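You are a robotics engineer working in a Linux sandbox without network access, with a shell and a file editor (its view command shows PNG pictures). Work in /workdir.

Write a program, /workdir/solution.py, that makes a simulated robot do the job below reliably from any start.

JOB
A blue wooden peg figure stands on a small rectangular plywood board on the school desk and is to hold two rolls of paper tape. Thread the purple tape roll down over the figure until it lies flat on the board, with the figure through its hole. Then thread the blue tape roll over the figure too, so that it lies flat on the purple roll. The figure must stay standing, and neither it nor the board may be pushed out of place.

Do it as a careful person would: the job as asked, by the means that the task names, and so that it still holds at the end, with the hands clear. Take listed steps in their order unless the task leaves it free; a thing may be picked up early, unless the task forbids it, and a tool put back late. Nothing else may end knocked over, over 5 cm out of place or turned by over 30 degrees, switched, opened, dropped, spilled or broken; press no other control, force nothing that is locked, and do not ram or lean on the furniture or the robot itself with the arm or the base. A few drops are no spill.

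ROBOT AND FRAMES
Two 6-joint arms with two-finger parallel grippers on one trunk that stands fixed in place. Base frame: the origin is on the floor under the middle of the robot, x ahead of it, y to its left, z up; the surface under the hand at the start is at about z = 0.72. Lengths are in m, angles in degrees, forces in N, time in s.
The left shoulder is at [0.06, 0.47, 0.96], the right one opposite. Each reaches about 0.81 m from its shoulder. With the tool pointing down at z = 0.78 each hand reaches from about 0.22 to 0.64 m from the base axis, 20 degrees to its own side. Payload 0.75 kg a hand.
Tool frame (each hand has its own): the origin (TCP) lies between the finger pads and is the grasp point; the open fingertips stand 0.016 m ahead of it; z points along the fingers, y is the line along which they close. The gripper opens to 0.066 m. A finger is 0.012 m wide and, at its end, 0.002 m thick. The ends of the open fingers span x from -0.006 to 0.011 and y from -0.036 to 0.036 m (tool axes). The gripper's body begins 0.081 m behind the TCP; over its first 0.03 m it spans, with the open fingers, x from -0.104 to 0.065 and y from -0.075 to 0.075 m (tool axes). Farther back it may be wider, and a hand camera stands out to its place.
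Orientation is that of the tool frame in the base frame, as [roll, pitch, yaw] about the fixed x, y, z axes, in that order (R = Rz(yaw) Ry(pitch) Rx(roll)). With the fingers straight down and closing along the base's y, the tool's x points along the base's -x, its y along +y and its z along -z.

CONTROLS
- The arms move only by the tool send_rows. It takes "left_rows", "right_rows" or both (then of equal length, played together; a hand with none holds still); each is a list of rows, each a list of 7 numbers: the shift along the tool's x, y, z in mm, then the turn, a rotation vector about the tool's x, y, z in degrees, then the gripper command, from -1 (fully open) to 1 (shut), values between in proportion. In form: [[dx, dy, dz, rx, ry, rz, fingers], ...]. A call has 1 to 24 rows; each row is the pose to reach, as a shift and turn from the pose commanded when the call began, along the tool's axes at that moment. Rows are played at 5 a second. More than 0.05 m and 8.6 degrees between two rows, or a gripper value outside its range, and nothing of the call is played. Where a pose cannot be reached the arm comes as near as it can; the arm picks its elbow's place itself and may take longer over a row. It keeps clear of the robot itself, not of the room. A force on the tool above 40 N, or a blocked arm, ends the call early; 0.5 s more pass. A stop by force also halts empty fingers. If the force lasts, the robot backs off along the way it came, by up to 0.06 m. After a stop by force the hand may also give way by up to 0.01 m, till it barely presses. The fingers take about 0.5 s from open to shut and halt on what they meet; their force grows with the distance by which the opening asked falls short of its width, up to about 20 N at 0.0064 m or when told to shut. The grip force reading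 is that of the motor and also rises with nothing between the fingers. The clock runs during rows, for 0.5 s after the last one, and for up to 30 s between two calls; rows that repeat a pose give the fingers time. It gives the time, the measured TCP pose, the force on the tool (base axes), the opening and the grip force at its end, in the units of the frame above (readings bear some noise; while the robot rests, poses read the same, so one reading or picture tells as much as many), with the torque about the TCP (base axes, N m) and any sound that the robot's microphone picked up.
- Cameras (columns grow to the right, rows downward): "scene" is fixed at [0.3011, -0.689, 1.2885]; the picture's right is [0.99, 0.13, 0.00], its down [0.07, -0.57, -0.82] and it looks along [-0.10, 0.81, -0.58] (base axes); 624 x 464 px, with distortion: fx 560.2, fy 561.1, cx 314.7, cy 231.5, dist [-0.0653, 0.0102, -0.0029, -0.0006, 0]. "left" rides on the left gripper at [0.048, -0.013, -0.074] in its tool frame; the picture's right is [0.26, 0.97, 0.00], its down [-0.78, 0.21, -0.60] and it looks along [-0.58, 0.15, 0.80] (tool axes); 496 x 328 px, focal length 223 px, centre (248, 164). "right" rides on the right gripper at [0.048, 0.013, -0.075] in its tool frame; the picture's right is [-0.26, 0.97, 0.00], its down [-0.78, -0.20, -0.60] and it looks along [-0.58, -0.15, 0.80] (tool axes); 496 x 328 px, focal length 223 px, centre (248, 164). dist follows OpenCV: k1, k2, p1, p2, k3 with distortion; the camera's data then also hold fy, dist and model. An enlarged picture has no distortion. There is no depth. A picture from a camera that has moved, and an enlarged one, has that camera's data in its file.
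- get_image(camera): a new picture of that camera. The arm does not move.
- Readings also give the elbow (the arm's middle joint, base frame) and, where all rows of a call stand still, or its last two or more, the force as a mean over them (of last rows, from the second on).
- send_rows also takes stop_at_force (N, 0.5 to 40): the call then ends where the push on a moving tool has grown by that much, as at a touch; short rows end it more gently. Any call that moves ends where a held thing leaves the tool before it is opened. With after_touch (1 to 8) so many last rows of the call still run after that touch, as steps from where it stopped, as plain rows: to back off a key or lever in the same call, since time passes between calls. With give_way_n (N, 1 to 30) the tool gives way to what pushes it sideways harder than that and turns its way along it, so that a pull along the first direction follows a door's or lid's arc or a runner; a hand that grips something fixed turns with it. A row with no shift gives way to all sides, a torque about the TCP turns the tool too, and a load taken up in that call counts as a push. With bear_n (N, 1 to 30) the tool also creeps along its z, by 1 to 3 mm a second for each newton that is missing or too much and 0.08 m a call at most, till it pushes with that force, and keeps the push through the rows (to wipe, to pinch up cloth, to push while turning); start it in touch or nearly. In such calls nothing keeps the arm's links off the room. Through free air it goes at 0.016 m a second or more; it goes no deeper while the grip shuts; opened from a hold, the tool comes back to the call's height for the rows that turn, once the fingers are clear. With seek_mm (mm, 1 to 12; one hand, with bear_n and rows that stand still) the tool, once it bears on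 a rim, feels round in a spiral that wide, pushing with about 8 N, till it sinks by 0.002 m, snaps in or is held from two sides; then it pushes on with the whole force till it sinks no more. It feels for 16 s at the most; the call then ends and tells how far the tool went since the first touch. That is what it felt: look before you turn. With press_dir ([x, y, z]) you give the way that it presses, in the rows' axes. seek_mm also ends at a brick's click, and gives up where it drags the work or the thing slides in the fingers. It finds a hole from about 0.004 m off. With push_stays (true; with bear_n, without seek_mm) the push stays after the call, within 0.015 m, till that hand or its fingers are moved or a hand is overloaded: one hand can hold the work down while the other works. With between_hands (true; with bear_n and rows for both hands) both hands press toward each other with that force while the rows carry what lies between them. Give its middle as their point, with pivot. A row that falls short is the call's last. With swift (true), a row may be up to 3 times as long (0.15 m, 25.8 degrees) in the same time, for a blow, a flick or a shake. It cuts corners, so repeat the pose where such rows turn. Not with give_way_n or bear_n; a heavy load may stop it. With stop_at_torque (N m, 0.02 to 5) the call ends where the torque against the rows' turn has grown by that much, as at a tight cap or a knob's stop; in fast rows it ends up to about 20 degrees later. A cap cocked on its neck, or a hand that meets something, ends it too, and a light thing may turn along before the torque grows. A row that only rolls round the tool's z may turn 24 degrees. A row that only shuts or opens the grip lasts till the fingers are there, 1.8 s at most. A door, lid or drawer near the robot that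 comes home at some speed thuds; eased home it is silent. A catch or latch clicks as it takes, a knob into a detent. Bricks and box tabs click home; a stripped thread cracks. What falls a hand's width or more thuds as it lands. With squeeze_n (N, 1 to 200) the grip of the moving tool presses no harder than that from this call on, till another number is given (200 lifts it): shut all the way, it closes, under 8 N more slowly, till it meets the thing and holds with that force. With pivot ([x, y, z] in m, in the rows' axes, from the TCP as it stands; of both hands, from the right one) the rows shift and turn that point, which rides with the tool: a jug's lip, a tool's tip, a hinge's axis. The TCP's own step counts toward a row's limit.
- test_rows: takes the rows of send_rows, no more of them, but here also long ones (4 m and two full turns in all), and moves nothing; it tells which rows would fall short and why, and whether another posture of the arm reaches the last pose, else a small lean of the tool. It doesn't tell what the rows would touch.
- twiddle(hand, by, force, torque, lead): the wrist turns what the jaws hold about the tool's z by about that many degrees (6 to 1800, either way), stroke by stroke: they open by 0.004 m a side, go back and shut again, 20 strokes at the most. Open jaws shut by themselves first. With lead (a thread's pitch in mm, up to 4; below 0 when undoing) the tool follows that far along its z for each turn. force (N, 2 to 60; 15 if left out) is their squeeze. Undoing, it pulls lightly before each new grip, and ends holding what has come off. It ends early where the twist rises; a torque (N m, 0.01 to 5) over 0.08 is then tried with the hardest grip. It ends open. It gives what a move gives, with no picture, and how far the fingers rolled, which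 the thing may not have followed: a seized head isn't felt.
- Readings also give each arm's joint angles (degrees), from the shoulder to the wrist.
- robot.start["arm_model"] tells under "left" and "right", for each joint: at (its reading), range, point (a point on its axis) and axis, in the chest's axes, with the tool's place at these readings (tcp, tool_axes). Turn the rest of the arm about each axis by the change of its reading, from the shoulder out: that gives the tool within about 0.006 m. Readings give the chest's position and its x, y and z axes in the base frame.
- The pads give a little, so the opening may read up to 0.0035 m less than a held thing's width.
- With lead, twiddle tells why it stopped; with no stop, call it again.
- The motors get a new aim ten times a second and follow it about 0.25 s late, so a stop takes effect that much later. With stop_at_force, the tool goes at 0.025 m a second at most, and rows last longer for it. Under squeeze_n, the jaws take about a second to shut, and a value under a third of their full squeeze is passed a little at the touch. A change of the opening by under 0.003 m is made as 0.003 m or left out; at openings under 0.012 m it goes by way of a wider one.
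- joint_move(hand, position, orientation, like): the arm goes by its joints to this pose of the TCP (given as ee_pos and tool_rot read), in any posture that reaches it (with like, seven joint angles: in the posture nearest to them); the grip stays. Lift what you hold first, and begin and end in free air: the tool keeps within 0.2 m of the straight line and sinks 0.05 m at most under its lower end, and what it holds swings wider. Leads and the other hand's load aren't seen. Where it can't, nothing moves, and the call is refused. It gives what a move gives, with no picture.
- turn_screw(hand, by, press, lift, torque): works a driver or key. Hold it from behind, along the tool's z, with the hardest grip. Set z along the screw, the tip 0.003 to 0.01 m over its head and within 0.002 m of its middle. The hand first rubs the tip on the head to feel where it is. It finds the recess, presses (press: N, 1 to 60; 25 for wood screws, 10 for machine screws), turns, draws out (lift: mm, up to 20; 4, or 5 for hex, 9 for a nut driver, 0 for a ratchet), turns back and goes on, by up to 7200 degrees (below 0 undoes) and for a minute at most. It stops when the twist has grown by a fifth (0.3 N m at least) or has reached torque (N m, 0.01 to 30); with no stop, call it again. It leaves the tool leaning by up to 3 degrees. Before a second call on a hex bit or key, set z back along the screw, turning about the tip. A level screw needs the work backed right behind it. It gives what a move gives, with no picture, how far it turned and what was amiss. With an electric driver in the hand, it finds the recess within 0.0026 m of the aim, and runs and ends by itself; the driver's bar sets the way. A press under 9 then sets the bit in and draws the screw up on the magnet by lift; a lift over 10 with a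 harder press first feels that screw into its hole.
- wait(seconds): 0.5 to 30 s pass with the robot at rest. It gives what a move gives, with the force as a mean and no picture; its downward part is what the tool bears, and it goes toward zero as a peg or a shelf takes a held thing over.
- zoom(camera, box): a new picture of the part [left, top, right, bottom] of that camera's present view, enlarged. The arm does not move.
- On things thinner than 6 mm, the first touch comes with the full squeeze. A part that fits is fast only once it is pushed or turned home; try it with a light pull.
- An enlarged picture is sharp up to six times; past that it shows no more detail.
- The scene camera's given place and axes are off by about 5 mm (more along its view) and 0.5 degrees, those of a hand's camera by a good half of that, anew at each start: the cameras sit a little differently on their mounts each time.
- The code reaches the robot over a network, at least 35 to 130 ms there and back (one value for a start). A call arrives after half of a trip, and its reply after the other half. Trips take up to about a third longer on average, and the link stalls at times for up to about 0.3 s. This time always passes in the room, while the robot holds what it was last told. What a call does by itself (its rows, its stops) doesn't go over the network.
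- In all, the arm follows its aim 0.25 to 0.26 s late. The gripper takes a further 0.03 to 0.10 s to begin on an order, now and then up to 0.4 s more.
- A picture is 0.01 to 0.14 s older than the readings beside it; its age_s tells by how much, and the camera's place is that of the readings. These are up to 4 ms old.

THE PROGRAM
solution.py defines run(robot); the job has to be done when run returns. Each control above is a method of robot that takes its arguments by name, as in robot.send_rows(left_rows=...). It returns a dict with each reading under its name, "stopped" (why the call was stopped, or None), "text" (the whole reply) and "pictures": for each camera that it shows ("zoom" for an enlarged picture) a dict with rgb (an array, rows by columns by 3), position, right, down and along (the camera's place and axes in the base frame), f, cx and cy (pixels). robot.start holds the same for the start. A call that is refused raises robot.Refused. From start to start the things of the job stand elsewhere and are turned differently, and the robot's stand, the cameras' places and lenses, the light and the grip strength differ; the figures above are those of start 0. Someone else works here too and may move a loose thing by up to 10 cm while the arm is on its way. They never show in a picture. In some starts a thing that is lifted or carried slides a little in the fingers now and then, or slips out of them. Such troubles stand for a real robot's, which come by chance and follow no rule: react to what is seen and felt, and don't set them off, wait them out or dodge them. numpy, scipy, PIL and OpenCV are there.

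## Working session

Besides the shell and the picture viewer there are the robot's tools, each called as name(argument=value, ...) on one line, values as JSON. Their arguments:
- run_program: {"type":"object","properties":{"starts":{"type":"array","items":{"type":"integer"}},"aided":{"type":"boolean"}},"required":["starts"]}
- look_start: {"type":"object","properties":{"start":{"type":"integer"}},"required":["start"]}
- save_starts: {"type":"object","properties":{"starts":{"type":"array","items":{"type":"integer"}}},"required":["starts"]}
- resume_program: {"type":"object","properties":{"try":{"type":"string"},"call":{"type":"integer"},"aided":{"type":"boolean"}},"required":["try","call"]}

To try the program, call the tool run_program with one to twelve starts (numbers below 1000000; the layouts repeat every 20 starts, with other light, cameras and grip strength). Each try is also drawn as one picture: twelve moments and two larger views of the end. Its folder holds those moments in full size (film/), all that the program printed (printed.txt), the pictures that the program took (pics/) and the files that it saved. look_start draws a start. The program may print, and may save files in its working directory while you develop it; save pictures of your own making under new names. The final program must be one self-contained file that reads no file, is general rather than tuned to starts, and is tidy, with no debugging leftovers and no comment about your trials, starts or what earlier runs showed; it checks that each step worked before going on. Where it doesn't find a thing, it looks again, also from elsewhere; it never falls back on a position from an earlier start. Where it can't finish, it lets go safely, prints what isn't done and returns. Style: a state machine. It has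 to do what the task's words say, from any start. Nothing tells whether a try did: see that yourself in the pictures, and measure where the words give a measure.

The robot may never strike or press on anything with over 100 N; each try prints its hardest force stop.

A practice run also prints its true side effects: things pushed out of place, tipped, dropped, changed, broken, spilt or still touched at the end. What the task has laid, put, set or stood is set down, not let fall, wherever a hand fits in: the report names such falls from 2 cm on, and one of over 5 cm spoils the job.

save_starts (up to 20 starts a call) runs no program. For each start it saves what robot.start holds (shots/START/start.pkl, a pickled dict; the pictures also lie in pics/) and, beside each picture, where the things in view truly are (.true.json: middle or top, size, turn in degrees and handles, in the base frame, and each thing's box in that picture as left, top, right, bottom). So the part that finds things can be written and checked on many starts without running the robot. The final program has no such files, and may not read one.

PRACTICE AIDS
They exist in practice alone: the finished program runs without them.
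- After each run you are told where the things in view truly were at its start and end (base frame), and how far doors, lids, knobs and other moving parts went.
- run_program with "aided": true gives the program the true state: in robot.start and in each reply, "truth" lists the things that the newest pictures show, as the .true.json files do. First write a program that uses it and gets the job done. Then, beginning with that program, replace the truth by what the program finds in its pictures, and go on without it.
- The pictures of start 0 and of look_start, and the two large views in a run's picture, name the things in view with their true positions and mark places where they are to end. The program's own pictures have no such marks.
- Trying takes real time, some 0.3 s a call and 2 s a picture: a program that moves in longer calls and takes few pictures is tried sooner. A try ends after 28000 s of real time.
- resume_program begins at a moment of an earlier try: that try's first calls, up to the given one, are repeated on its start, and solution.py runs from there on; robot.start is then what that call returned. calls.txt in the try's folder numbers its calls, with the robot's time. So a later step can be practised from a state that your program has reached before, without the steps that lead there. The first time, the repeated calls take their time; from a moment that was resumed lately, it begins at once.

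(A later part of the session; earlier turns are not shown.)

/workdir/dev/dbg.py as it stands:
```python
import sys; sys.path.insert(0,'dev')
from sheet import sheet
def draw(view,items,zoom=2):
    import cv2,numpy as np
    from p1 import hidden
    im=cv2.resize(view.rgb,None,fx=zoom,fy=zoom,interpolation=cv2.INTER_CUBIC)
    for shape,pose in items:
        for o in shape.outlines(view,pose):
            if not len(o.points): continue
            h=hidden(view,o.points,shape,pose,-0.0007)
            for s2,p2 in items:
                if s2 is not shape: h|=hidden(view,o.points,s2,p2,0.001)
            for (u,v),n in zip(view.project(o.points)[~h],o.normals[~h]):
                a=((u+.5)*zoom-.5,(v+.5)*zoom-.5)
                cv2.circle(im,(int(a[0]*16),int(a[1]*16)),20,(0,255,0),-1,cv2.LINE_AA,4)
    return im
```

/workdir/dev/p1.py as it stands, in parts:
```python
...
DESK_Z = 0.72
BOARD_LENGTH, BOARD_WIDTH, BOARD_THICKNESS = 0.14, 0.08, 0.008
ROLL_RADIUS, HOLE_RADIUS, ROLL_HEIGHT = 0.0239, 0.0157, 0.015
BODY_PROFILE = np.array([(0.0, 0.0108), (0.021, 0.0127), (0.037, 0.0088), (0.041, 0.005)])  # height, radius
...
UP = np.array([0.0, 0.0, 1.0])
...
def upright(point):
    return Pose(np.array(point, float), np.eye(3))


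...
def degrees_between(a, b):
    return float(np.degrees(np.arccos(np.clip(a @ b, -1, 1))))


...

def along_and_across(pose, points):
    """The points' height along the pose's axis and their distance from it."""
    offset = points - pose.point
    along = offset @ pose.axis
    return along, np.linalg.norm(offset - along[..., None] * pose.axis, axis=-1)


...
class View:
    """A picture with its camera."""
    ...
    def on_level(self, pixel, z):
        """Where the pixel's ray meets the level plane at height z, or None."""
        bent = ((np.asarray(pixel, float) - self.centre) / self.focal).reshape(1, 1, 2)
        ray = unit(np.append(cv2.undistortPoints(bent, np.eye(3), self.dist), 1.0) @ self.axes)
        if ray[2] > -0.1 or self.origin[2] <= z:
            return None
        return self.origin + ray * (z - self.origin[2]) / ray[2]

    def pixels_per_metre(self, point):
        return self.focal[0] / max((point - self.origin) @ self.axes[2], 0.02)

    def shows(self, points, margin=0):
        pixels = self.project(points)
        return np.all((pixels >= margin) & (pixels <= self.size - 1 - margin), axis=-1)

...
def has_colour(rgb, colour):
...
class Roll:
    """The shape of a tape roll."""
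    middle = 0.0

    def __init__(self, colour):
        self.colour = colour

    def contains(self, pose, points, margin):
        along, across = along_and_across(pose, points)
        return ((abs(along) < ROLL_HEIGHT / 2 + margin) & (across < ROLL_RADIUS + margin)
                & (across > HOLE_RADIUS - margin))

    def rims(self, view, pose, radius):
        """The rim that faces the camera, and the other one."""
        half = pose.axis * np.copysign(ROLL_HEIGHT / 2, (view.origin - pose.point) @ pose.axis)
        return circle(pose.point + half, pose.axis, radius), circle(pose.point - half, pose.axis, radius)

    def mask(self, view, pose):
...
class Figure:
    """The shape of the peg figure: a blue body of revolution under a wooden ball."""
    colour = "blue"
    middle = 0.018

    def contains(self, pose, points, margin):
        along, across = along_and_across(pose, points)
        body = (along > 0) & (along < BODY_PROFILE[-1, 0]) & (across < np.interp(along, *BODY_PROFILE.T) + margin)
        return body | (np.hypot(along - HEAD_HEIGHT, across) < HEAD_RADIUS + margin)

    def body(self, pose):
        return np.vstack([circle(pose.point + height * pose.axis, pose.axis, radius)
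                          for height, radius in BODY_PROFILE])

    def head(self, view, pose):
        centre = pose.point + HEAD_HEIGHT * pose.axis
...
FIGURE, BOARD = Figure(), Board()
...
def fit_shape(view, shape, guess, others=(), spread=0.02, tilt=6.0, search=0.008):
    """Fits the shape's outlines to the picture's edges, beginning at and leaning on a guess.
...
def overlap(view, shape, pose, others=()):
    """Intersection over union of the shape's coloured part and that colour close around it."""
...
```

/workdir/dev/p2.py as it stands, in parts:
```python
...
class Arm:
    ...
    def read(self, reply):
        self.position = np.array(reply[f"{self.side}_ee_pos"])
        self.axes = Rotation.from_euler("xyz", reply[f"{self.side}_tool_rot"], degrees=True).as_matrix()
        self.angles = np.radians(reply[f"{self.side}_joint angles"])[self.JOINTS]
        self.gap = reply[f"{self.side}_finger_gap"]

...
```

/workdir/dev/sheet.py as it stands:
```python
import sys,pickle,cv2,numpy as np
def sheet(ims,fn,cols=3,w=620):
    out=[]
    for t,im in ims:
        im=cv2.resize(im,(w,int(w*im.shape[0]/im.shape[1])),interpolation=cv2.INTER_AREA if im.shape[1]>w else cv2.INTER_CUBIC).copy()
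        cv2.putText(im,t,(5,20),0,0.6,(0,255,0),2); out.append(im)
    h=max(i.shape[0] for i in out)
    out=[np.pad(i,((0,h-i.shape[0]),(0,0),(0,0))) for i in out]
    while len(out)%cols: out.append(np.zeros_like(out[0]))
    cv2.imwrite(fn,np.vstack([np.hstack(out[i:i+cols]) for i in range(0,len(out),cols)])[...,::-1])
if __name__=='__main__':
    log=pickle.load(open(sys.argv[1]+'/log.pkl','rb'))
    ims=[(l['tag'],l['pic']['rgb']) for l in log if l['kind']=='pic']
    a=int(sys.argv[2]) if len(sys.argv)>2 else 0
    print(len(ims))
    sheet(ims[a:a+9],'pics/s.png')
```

View /workdir/pics/s.png

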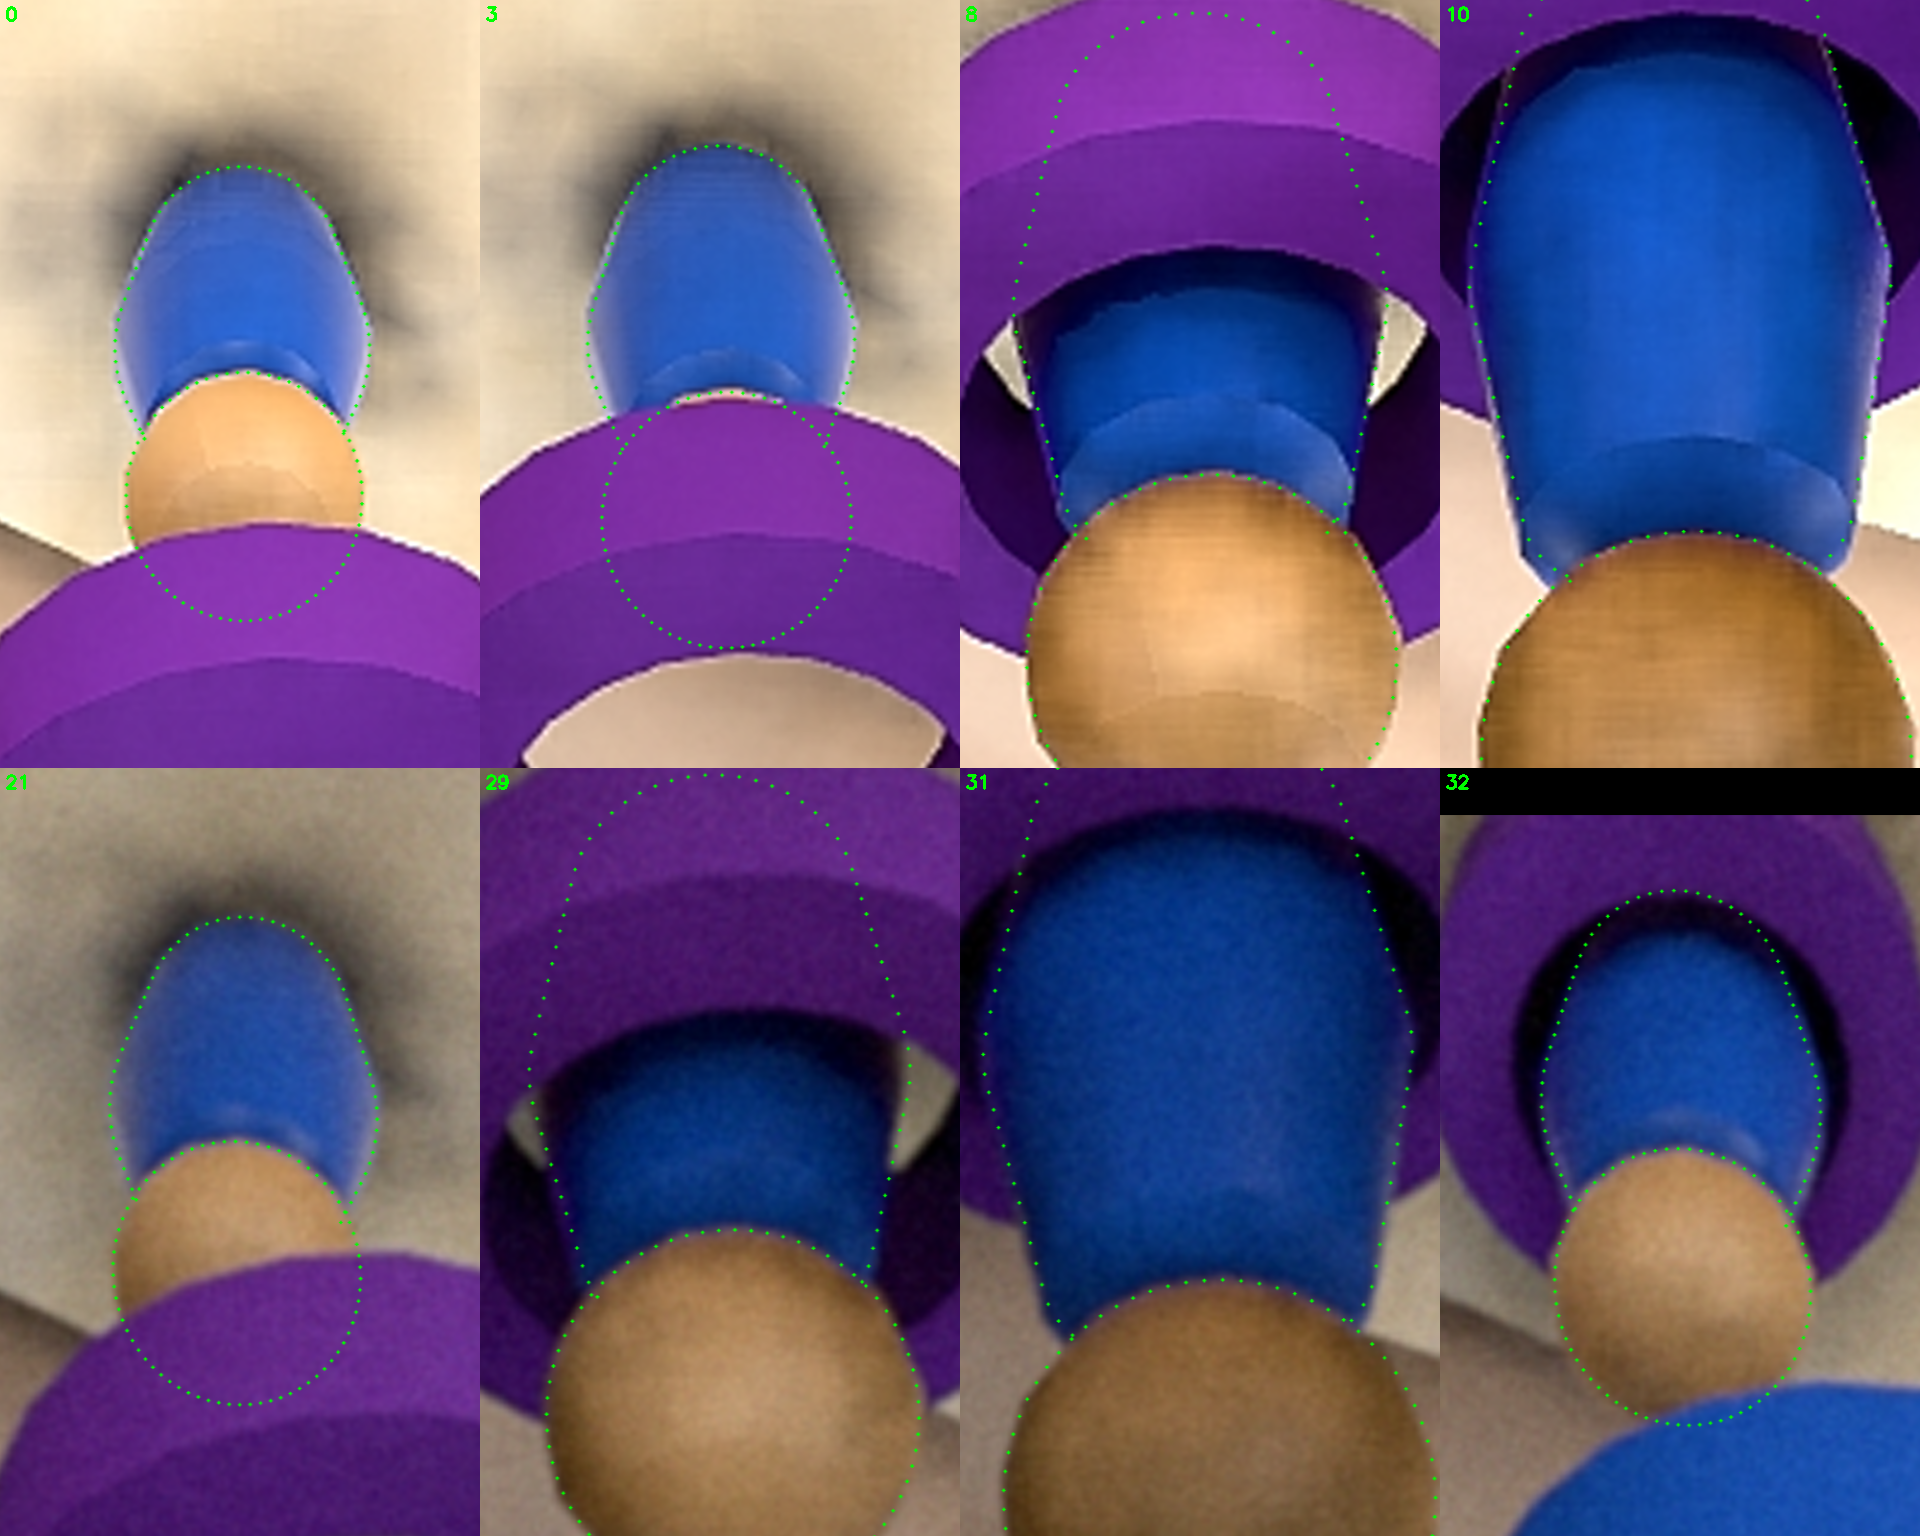

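```bash
cd /workdir && cat >> dev/p1.py <<'E'


def blobs(view, colour, others=()):
    """Pixels to seek a thing of this colour at: the middles of its patches on the desk, and their ends."""
    mask = has_colour(view.smooth, colour)
    for other, place in others:
        mask &= cv2.dilate(other.mask(view, place).astype(np.uint8), np.ones((5, 5), np.uint8)) == 0
    count, labels, stats, middles = cv2.connectedComponentsWithStats(mask.astype(np.uint8))
    for label in range(1, count):
        point = view.on_level(middles[label], DESK_Z + ROLL_HEIGHT)
        if point is None or not in_work_area(point):
            continue
        if 1.5e-4 < stats[label, cv2.CC_STAT_AREA] / view.pixels_per_metre(point) ** 2 < 8e-3:
            spreads, ways = np.linalg.eigh(np.cov(np.argwhere(labels == label)[:, ::-1].T))
            yield from middles[label] + np.outer([0, -1, 1], np.sqrt(spreads[1]) * ways[:, 1])


def find(view, shape, others=(), poses=None):
    """Seeks the shape all over the picture. Returns its best place and how well that matches (0 to 1)."""
    best = None, 0.0
    for pixel in blobs(view, shape.colour, others):
        for guess in shape.guesses(view, pixel):
            fit = fit_shape(view, shape, guess, others, spread=(0.02, 0.02, 0.006), tilt=4, search=0.015)
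            fit = fit_shape(view, shape, fit.pose, others, spread=0.01, tilt=4, search=0.003)
            score = overlap(view, shape, fit.pose, others)
            if score > best[1]:
                best = fit.pose, score, fit.support
    return best
E
python - <<'E'
s=open('/workdir/dev/p1.py').read()
s=s.replace('''    """The shape of a tape roll."""
    middle = 0.0

    def __init__(self, colour):
        self.colour = colour
''','''    """The shape of a tape roll."""

    def __init__(self, colour):
        self.colour = colour

    def guesses(self, view, pixel):
        point = view.on_level(pixel, DESK_Z + ROLL_HEIGHT / 2)
        return [] if point is None else [upright(point)]
''')
s=s.replace('''    colour = "blue"
    middle = 0.018
''','''    colour = "blue"

    def guesses(self, view, pixel):
        point = view.on_level(pixel, BOARD_Z + 0.02)
        return [] if point is None else [upright(point - 0.02 * UP)]
''')
s=s.replace('''ROLL_RADIUS, HOLE_RADIUS, ROLL_HEIGHT = ''','''BOARD_Z = DESK_Z + BOARD_THICKNESS
ROLL_RADIUS, HOLE_RADIUS, ROLL_HEIGHT = ''',1)
s=s.replace('''def along_and_across(''','''def in_work_area(point):
    return 0.15 < point[0] < 0.8 and abs(point[1]) < 0.55


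def along_and_across(''',1)
open('/workdir/dev/p1.py','w').write(s)
E
cat > dev/t5.py <<'E'
import sys,pickle,time,json; sys.path.insert(0,'dev')
from p1 import *
from dbg import *
np.set_printoptions(precision=0,suppress=True,linewidth=200,sign=' ',floatmode='fixed')
for st in range(20):
    S=pickle.load(open(f'shots/{st}/start.pkl','rb'))
    T=json.load(open(f'shots/{st}/pics/000_scene.true.json'))['things']
    rolls=sorted([np.array(t['centre']) for t in T if t['name']=='paper tape roll'],key=lambda c:c[1])
    fig=[np.array(t['centre'])-[0,0,.03] for t in T if t['name']=='wooden peg figure'][0]
    for cam in sys.argv[1:]:
        v=View(S['pictures'][cam]); out=''; t0=time.time()
        for sh,tr in ((Roll('purple'),rolls[0]),(Roll('blue'),rolls[-1]),(FIGURE,fig)):
            r=find(v,sh)
            out+=('  --- '.ljust(38) if r[0] is None else ('  %s %.2f %.2f t%2.0f'%((r[0].point-tr)*1000,r[1],r[2],degrees_between(r[0].axis,UP))).ljust(38))+('*' if v.shows(tr) else ' ')
        print('%2d'%st,cam[0],out,'%.1fs'%(time.time()-t0))
E
python dev/t5.py scene; python dev/t5.py left right
```

```text
 0 s   [  9.   4. -10.] 0.82 0.96 t 1      *  [  9.   2. -10.] 0.74 0.88 t 2      *  [  9.   6. -13.] 0.67 0.89 t 1      * 0.4s
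 1 s   [-2.  8.  1.] 0.86 0.97 t 1         *  [-2. 16. -1.] 0.79 0.85 t 0         *  [-3. 14. -6.] 0.77 0.89 t 1         * 0.4s
 2 s   [ 3.  9. -4.] 0.82 0.96 t 1         *  [ 5. 11. -6.] 0.79 0.96 t 1         *  [ 5. 10. -7.] 0.68 0.99 t 1         * 0.4s
 3 s   [-7.  5. -3.] 0.80 0.94 t 0         *  [-7.  6. -6.] 0.80 0.95 t 0         *  [-11.   2.  -3.] 0.74 0.97 t 3      * 0.4s
 4 s   [-6.  8. -5.] 0.84 0.95 t 1         *  [-6.  7. -5.] 0.83 0.96 t 1         *  [-7.  5. -9.] 0.70 0.79 t 0         * 0.4s
 5 s   [-3. -9.  1.] 0.80 0.96 t 1         *  [-3. -5. -2.] 0.82 0.94 t 1         *  [-108.  179.   -0.] 0.63 0.36 t11   * 0.4s
 6 s   [ 3. -3.  5.] 0.83 0.97 t 0         *  [ 2. -2.  1.] 0.83 0.97 t 0         *  [-1. -4. -5.] 0.61 0.82 t 1         * 0.4s
 7 s   [ 10.   1.   3.] 0.81 0.89 t 1      *  [ 7.  3. -1.] 0.79 0.95 t 1         *  [-39. 180.  -2.] 0.59 0.54 t14      * 0.6s
 8 s   [ 4. -7. -8.] 0.83 0.98 t 0         *  [ 2. -7. -9.] 0.80 0.99 t 0         *  [  1.  -7. -12.] 0.60 0.84 t 1      * 0.4s
 9 s   [-3. -5. -5.] 0.81 0.93 t 1         *  [-2. -1. -6.] 0.79 0.95 t 0         *  [-2. -3. -7.] 0.71 0.86 t 1         * 0.5s
10 s   [-6.  8. -7.] 0.76 0.85 t 2         *  [-7.  8. -4.] 0.71 0.95 t 1         *  [-105.   89.   -1.] 0.57 0.51 t13   * 0.5s
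11 s   [ 0. -2. -4.] 0.81 0.99 t 1         *  [-1. -2. -5.] 0.82 0.98 t 0         *  [-2. -5. -9.] 0.69 0.92 t 0         * 0.4s
12 s   [-9.  1. 10.] 0.79 0.90 t 2         *  [-12.   5.   6.] 0.78 0.96 t 2      *  [-15.   6.  -5.] 0.57 0.89 t 1      * 0.6s
13 s   [ 3.  8. -9.] 0.82 0.97 t 1         *  [ 4.  8. -9.] 0.79 0.94 t 1         *  [-144.   37.    1.] 0.68 0.41 t 3   * 0.5s
14 s   [-11.   5.  -1.] 0.81 0.91 t 0      *  [-9.  7.  1.] 0.86 0.96 t 0         *  [-13.  -1.  -8.] 0.77 0.95 t 1      * 0.4s
15 s   [-0. -3.  1.] 0.83 0.96 t 0         *  [-5.  3. -2.] 0.74 0.92 t 1         *  [-120.  179.    2.] 0.74 0.37 t 5   * 0.5s
16 s   [-4.  7. -3.] 0.85 0.97 t 0         *  [-3. 11. -4.] 0.78 0.85 t 2         *  [-93.  95.  -1.] 0.75 0.57 t 9      * 0.4s
17 s   [-8.  2.  0.] 0.85 0.97 t 0         *  [-9.  4. -3.] 0.78 0.92 t 0         *  [-8.  3. -4.] 0.72 0.97 t 3         * 0.4s
18 s   [-2.  1. -3.] 0.74 0.93 t 1         *  [-3.  3. -3.] 0.70 0.89 t 1         *  [215.  58.  -0.] 0.63 0.15 t 2      * 0.8s
19 s   [-2. -6.  2.] 0.81 0.97 t 1         *  [-2. -5.  1.] 0.83 0.98 t 1         *  [-117.   67.   -3.] 0.60 0.46 t18   * 0.4s
 0 l   ---                                    [-12.   9.  -9.] 0.76 1.00 t10      *  [-28.  -4. -13.] 0.61 0.86 t 2      * 0.3s
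 0 r   ---                                    [  86. -205.   -1.] 0.17 0.10 t 2      [ 1. -3. -6.] 0.54 0.67 t 1         * 0.2s
 1 l   [-4. -1.  2.] 0.85 0.98 t 2         *  [-5.  2. -4.] 0.77 0.89 t 2         *  [-110.  214.    1.] 0.57 0.35 t 5   * 0.3s
 1 r   [-4.  5. -9.] 0.74 0.89 t 1         *  [ 0.  9. -0.] 0.83 0.97 t 1         *  [-108.  223.    2.] 0.63 0.38 t 6   * 0.5s
 2 l   ---                                    [117. -74.   1.] 0.17 0.05 t 1         [ 2.  0. -6.] 0.59 0.85 t 1         * 0.3s
 2 r   [29. -6. -4.] 0.73 0.89 t 9            [ 151. -108.   -0.] 0.18 0.09 t 2      [ 31.  -0. -10.] 0.59 0.87 t 5      * 0.2s
 3 l   ---                                 *  [ 5. 11. -3.] 0.80 1.00 t 9         *  [ 3. 11. -3.] 0.57 0.36 t 5         * 0.3s
 3 r   [-10.   8.   5.] 0.45 0.50 t 4      *  [ 108. -138.   -2.] 0.23 0.08 t 2      [-12.   9.  -4.] 0.73 0.92 t 1      * 0.2s
 4 l   [ 25.  47.   0.] 0.10 0.06 t 0         [ 3.  6. -7.] 0.81 0.89 t 2         *  [-79. 182.   2.] 0.61 0.36 t 3      * 0.2s
 4 r   [  3. -18.  -1.] 0.11 0.01 t 0         [  46. -176.   -1.] 0.43 0.34 t 4      [-9. -7.  1.] 0.70 0.94 t 5         * 0.2s
 5 l   [  4.   9. -11.] 0.85 0.95 t 2      *  [-9. 10. -8.] 0.78 0.87 t 3         *  [-148.  182.    5.] 0.60 0.35 t 4   * 0.3s
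 5 r   [ 1. -7.  2.] 0.81 1.00 t 5         *  [ 133. -198.   -1.] 0.20 0.11 t 2      [ 1. -3. -9.] 0.69 0.91 t 3         * 0.2s
 6 l   [ 9. 13. -4.] 0.83 0.97 t 2         *  [ 0. 22. -3.] 0.74 0.79 t 1         *  [-65. 223.   0.] 0.54 0.39 t10      * 0.2s
 6 r   [ 1. 12. -5.] 0.79 0.88 t 2         *  [-15.  20.   2.] 0.82 0.97 t 2      *  [-82. 225.   3.] 0.61 0.42 t 5      * 0.4s
 7 l   [-14. -36.  -2.] 0.18 0.16 t 2      *  [ -5. -28. -13.] 0.81 0.85 t 5      *  [-87. 156.   4.] 0.60 0.44 t 5      * 0.3s
 7 r   [ 25.   2.   5.] 0.76 0.95 t 3      *  [  2.   4. -11.] 0.82 0.92 t 4      *  [18.  4. -5.] 0.60 0.91 t 3         * 0.4s
 8 l   ---                                    [-10.  -4. -15.] 0.67 0.98 t15      *  [-20. -13. -19.] 0.60 0.87 t 3      * 0.3s
 8 r   [  6.   8. -10.] 0.72 0.98 t14      *  [19. 12. -0.] 0.81 0.96 t 3         *  [-73. 169.   6.] 0.62 0.46 t 9      * 0.2s
 9 l   [27. 16. -6.] 0.85 0.97 t 4         *  [ 19.  18.   6.] 0.77 1.00 t10      *  [-94. 174.   3.] 0.56 0.30 t 2      * 0.2s
 9 r   [ -1. -32.  -5.] 0.73 1.00 t14      *  [ 101. -209.    2.] 0.11 0.09 t 1      [-12. -27. -16.] 0.68 0.81 t 5      * 0.2s
10 l   [ 5.  1. -9.] 0.80 0.96 t 2         *  [-8.  1. -7.] 0.74 0.94 t10         *  [-133.  103.    6.] 0.63 0.35 t 7   * 0.2s
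10 r   [ 0.  1. -1.] 0.74 0.95 t 1         *  [ 11.   9.   3.] 0.83 0.97 t 2      *  [-98.  84.  -0.] 0.49 0.41 t 7      * 0.2s
11 l   [-9.  5. -6.] 0.89 0.98 t 3         *  [-9.  4. -6.] 0.82 0.95 t 2         *  [-105.  114.   10.] 0.58 0.47 t 4   * 0.2s
11 r   [-2. -9. -2.] 0.73 0.92 t 1         *  [ 3. -5. -9.] 0.80 0.97 t 0         *  [-88.  69.  -0.] 0.50 0.29 t 7      * 0.4s
12 l   [-3. -5. -6.] 0.84 0.97 t 1         *  [ 1.  0. -9.] 0.75 0.92 t 4         *  [-108.  118.    3.] 0.61 0.32 t 2   * 0.4s
12 r   [ 6. -5. -1.] 0.78 0.88 t 2         *  [  98. -144.   -0.] 0.18 0.05 t 0      [ -0.  -1. -10.] 0.66 0.59 t 3      * 0.2s
13 l   ---                                    [-6.  1. -2.] 0.77 0.99 t 9         *  [-127.   56.    2.] 0.60 0.34 t 3   * 0.1s
13 r   ---                                    ---                                    ---                                   0.0s
14 l   [-6.  7. -4.] 0.83 0.95 t 3         *  [12.  4. -4.] 0.71 1.00 t13         *  [-80. 127.   7.] 0.57 0.36 t 5      * 0.2s
14 r   [-1.  6. -5.] 0.76 1.00 t10         *  [ 3.  7.  5.] 0.84 0.97 t 2         *  [-87. 119.  12.] 0.59 0.34 t11      * 0.4s
15 l   [-11.  12. -17.] 0.82 0.94 t 4      *  [-11.  16. -15.] 0.75 0.90 t 4      *  [-144.  209.    2.] 0.57 0.33 t 3   * 0.2s
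15 r   [-15. -11.   4.] 0.82 1.00 t 4      *  [ 414. -686.   -5.] 0.54 0.30 t 2      [-17. -10. -11.] 0.76 0.94 t 5      * 0.4s
16 l   ---                                    [ -9. -15.  -5.] 0.78 1.00 t 4      *  [-13. -22.  -4.] 0.61 0.79 t 3      * 0.3s
16 r   [-5. 20. -1.] 0.80 1.00 t 4         *  [107. -85.  -1.] 0.26 0.14 t 2         [-7. 27.  1.] 0.74 0.92 t 2         * 0.2s
17 l   ---                                    [-4. 16. -1.] 0.79 1.00 t 7         *  [ -1.  15. -11.] 0.72 0.92 t 2      * 0.4s
17 r   [-13.   9.   2.] 0.80 1.00 t 5      *  [  73. -198.    2.] 0.23 0.06 t 3      [-11.  11.  -0.] 0.72 0.90 t 3      * 0.2s
18 l   ---                                    [-15.   1.   6.] 0.78 1.00 t 6      *  [-147.   95.   -0.] 0.56 0.40 t13   * 0.3s
18 r   [-6. -2.  2.] 0.74 1.00 t 3         *  [ 115. -131.   -1.] 0.11 0.03 t 1      [  4.  -5. -10.] 0.51 0.88 t 1      * 0.2s
19 l   ---                                    [144. -88.   1.] 0.14 0.07 t 2         [ 15.   0. -12.] 0.53 0.82 t 3      * 0.2s
19 r   [28. -4. -2.] 0.11 0.02 t 0            [142. -42.  -1.] 0.19 0.19 t 6         [18. 13. -3.] 0.52 0.81 t 1         * 0.2s
```

```bash
cd /workdir && python - <<'E'
import pickle,json,numpy as np
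np.set_printoptions(precision=3,suppress=True,linewidth=200,sign=' ')
for st in range(20):
    S=pickle.load(open(f'shots/{st}/start.pkl','rb'))
    T=json.load(open(f'shots/{st}/pics/000_scene.true.json'))['things']
    rolls=sorted([np.array(t['centre']) for t in T if t['name']=='paper tape roll'],key=lambda c:c[1])
    fig=[np.array(t['centre']) for t in T if t['name']=='wooden peg figure'][0]
    sh={'r':np.array([.06,-.47]),'l':np.array([.06,.47])}
    d=lambda p:'%.3f/%.3f'%tuple(np.linalg.norm(p[:2]-sh[s]) for s in 'rl')
    print('%2d'%st,'cam',np.array(S['pictures']['scene']['position']),'L',np.array(S['left_ee_pos']),'R',np.array(S['right_ee_pos']),'fig',fig[:2],d(fig),'pur',d(rolls[0]),'blue',rolls[-1][:2],d(rolls[-1]))
print(json.dumps(S['arm_model']['right']))
print([k for k in S])
E
grep -v "^  move" runs/005_start1/printed.txt | head -80; grep -i "stop\|force" runs/005_start1/printed.txt | head
```

```text
 0 cam [ 0.301 -0.689  1.288] L [ 0.287  0.043  1.051] R [ 0.398 -0.251  0.974] fig [ 0.41 -0.11] 0.502/0.677 pur 0.339/0.728 blue [ 0.308  0.081] 0.604/0.461
 1 cam [ 0.723 -0.564  1.316] L [ 0.336  0.113  1.045] R [ 0.319 -0.154  1.069] fig [ 0.51 -0.06] 0.609/0.695 pur 0.471/0.811 blue [ 0.419  0.163] 0.728/0.472
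 2 cam [-0.186 -0.539  1.342] L [ 0.353  0.007  0.959] R [ 0.337 -0.342  1.045] fig [ 0.41 -0.11] 0.502/0.677 pur 0.342/0.729 blue [ 0.298 -0.016] 0.513/0.541
 3 cam [-0.162 -0.463  1.37 ] L [ 0.352  0.04   0.999] R [ 0.41  -0.326  1.016] fig [ 0.46 -0.11] 0.538/0.705 pur 0.533/0.838 blue [ 0.352  0.029] 0.578/0.529
 4 cam [ 0.774  0.249  1.393] L [ 0.348  0.062  0.977] R [ 0.425 -0.373  1.034] fig [ 0.46 -0.11] 0.538/0.705 pur 0.390/0.810 blue [ 0.395  0.067] 0.633/0.524
 5 cam [ 0.74   0.138  1.479] L [ 0.281  0.071  1.057] R [ 0.366 -0.266  1.024] fig [ 0.46 -0.06] 0.573/0.664 pur 0.370/0.760 blue [ 0.337  0.122] 0.654/0.445
 6 cam [ 0.823 -0.016  1.427] L [ 0.283  0.064  1.053] R [ 0.317 -0.157  1.053] fig [ 0.46 -0.06] 0.573/0.664 pur 0.385/0.764 blue [ 0.409  0.153] 0.714/0.471
 7 cam [ 0.798 -0.227  1.506] L [ 0.349  0.059  1.014] R [ 0.314 -0.164  1.049] fig [ 0.51 -0.11] 0.576/0.734 pur 0.511/0.830 blue [ 0.449  0.076] 0.670/0.554
 8 cam [ 0.882  0.15   1.377] L [ 0.369  0.198  1.041] R [ 0.33  -0.129  1.02 ] fig [ 0.51 -0.01] 0.644/0.658 pur 0.454/0.701 blue [ 0.438  0.161] 0.736/0.488
 9 cam [ 0.72  -0.303  1.453] L [ 0.341  0.093  1.025] R [ 0.367 -0.202  1.012] fig [ 0.46 -0.06] 0.573/0.664 pur 0.416/0.768 blue [ 0.36   0.101] 0.645/0.476
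10 cam [ 0.735 -0.154  1.529] L [ 0.33   0.128  1.027] R [ 0.32  -0.152  1.026] fig [ 0.46 -0.01] 0.610/0.625 pur 0.491/0.788 blue [ 0.345  0.08 ] 0.619/0.483
11 cam [ 0.81   0.368  1.333] L [ 0.387  0.159  0.976] R [ 0.327 -0.136  1.05 ] fig [ 0.51 -0.01] 0.644/0.658 pur 0.519/0.702 blue [ 0.424  0.085] 0.664/0.530
12 cam [ 0.759 -0.258  1.474] L [ 0.339  0.103  1.009] R [ 0.387 -0.158  0.978] fig [ 0.46 -0.01] 0.610/0.625 pur 0.477/0.776 blue [ 0.366  0.115] 0.660/0.469
13 cam [-0.234 -0.458  1.348] L [ 0.349  0.062  1.024] R [ 0.428 -0.399  1.015] fig [ 0.46 -0.06] 0.573/0.664 pur 0.356/0.793 blue [ 0.343 -0.02 ] 0.532/0.566
14 cam [ 0.729  0.45   1.267] L [ 0.328  0.133  1.013] R [ 0.331 -0.125  0.985] fig [ 0.46 -0.01] 0.610/0.625 pur 0.453/0.659 blue [ 0.386  0.114] 0.669/0.483
15 cam [ 0.665 -0.574  1.3  ] L [ 0.279  0.08   1.055] R [ 0.388 -0.257  0.998] fig [ 0.46 -0.06] 0.573/0.664 pur 0.385/0.766 blue [ 0.343  0.146] 0.678/0.430
16 cam [ 0.285 -0.81   1.276] L [ 0.289  0.017  1.046] R [ 0.328 -0.387  1.046] fig [ 0.41 -0.11] 0.502/0.677 pur 0.303/0.799 blue [ 0.31  0.  ] 0.532/0.532
17 cam [-0.149 -0.559  1.261] L [ 0.344  0.088  1.034] R [ 0.339 -0.288  0.975] fig [ 0.41 -0.11] 0.502/0.677 pur 0.347/0.745 blue [ 0.337  0.088] 0.623/0.472
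18 cam [ 0.839 -0.596  1.672] L [ 0.35   0.05   0.981] R [ 0.378 -0.239  1.044] fig [ 0.46 -0.06] 0.573/0.664 pur 0.362/0.757 blue [ 0.345  0.04 ] 0.584/0.516
19 cam [ 0.742 -0.096  1.433] L [ 0.35   0.055  0.972] R [ 0.345 -0.336  0.979] fig [ 0.41 -0.11] 0.502/0.677 pur 0.396/0.682 blue [ 0.281 -0.04 ] 0.483/0.556
{"at": [25.1, -5.68, 0.0, 112.29, 0.01, 73.91, 24.95], "range": [[-175.0, 175.0], [-104.0, 70.0], [0.0, 0.0], [2.0, 178.0], [-175.0, 175.0], [-105.0, 126.0], [-175.0, 175.0]], "point": [[0.06, -0.47, -0.048], [0.06, -0.47, 0.0], [0.06, -0.47, 0.0], [0.0868, -0.4575, 0.3044], [0.2603, -0.3762, 0.2473], [0.3471, -0.3355, 0.2187], [0.3463, -0.3359, 0.1139]], "axis": [[0.0, 0.0, 1.0], [-0.4241, 0.9056, 0.0], [0.0, 0.0, 0.0], [-0.4241, 0.9056, 0.0], [0.8678, 0.4065, -0.2858], [-0.4241, 0.9056, 0.0001], [-0.0082, -0.0037, -1.0]], "slides": [false, false, false, false, false, false, false], "tcp": [0.3456, -0.3363, 0.0189], "tool_axes": [[-1.0, -0.0016, 0.0074], [-0.0017, 1.0, -0.0037], [-0.0074, -0.0037, -1.0]]}
['stopped', 'text', 'time', 'left_ee_pos', 'left_tool_rot', 'left_ft_force', 'left_ft_torque', 'left_finger_gap', 'left_grip_force', 'left_joint angles', 'left_elbow', 'right_ee_pos', 'right_tool_rot', 'right_ft_force', 'right_ft_torque', 'right_finger_gap', 'right_grip_force', 'right_joint angles', 'right_elbow', 'chest position', 'chest axes', 'pictures', 'arm_model']
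purple right 9.787819056713978
tip [ 4.   0.  -2.3] roll err [-1.  -1.1  0.9] [ 0.1 -1.5] 0.9663461538461539 0.9245143840668798
tip [ 3.8 -0.1 -2.1] roll err [-0.5 -2.1  0.9] [ 0.2 -1.4] 0.9858490566037735 0.9348160821214714
tip [ 3.7  0.3 -2.9] roll err [-0.2 -3.   0.9] [ 0.2 -1.4] 0.9811320754716981 0.9455040871934605
gap 0.044
gap 0.044
true roll [ 4.  4. 95.] 1 fig [0.51, -0.06, 0.758] 0 read [-4.5 -5.3 -1.7]
true roll [ 0. -2. 94.] 2 fig [0.51, -0.06, 0.758] 0 read [-4.4 -5.2 -1.2]
true roll [-1.  0. 96.] 1 fig [0.51, -0.06, 0.758] 0 read [-4.2 -4.8 -1. ]
true roll [ 1.  0. 79.] 2 fig [0.51, -0.06, 0.758] 0 read [-5.  -4.9 -0.8]
true roll [-1.  1. 68.] 1 fig [0.51, -0.06, 0.758] 0 read [-4.3 -5.8 -1.3]
true roll [ 0.  0. 56.] 2 fig [0.51, -0.06, 0.758] 0 read [-4.5 -5.7 -1.5]
true roll [ 0.  0. 45.] 2 fig [0.51, -0.06, 0.758] 0 read [-4.2 -6.2 -1.5]
true roll [ 2.  0. 38.] 2 fig [0.51, -0.06, 0.758] 0 read [-4.7 -5.3 -1. ]
true roll [ 0.  0. 26.] 1 fig [0.51, -0.06, 0.758] 0 read [-4.6 -5.4 -0.9]
true roll [ 0.  1. 19.] 1 fig [0.51, -0.06, 0.758] 0 read [-4.8 -6.1 -1.3]
blue left 33.45958590388479
tip [-0.4 -1.4  2.3] roll err [ 0.4  0.9 -0.4] [0.5 0.5] 0.9879518072289156 0.9427131927598432
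tip [-0.8 -1.5  2.2] roll err [ 1.1  1.3 -0.4] [0.6 0.3] 1.0 0.9388165680473373
tip [-0.5 -1.7  1.9] roll err [ 1.6  1.3 -0.4] [0.7 0.3] 0.9747474747474747 0.9455111015767457
gap 0.0434
gap 0.0434
true roll [-4.  4. 85.] 9 fig [0.508, -0.058, 0.758] 0 read [ 4.3 -3.6  8.7]
true roll [ 0. -1. 95.] 9 fig [0.508, -0.058, 0.758] 0 read [ 4.3 -2.8  8.5]
true roll [ 0.  0. 92.] 9 fig [0.508, -0.058, 0.758] 0 read [ 3.9 -3.3  9.1]
true roll [ 0.  0. 79.] 9 fig [0.508, -0.058, 0.758] 0 read [ 3.8 -3.1  9.1]
true roll [ 0.  1. 68.] 9 fig [0.508, -0.058, 0.758] 0 read [ 3.7 -3.2  8.4]
true roll [ 0.  0. 56.] 9 fig [0.508, -0.058, 0.758] 0 read [ 3.7 -3.2  9.1]
true roll [ 0.  1. 44.] 13 fig [0.508, -0.058, 0.758] 0 read [ 4.2 -3.  10.8]
true roll [ 0.  0. 36.] 13 fig [0.51, -0.06, 0.758] 0 read [ 4.  -3.4 10.7]
true roll [ 1. -1. 27.] 13 fig [0.511, -0.061, 0.758] 0 read [ 3.6 -3.2 10.8]
  move left [-0.8  0.6  0. ] err [ 0.1 -0.5 -2.4] [-0.6  0.1 -0. ] bias [ 0.1 -7.5 -0.   0.8 -3.3 -1.6] trail [ 1.8 12.8  5.3  2.5  2.3  2.3] stopped in row 4 (left hand): the force on the tool passed its limit at 40 N (the readings are from after the stop); the commanded pose is now the measured one
```

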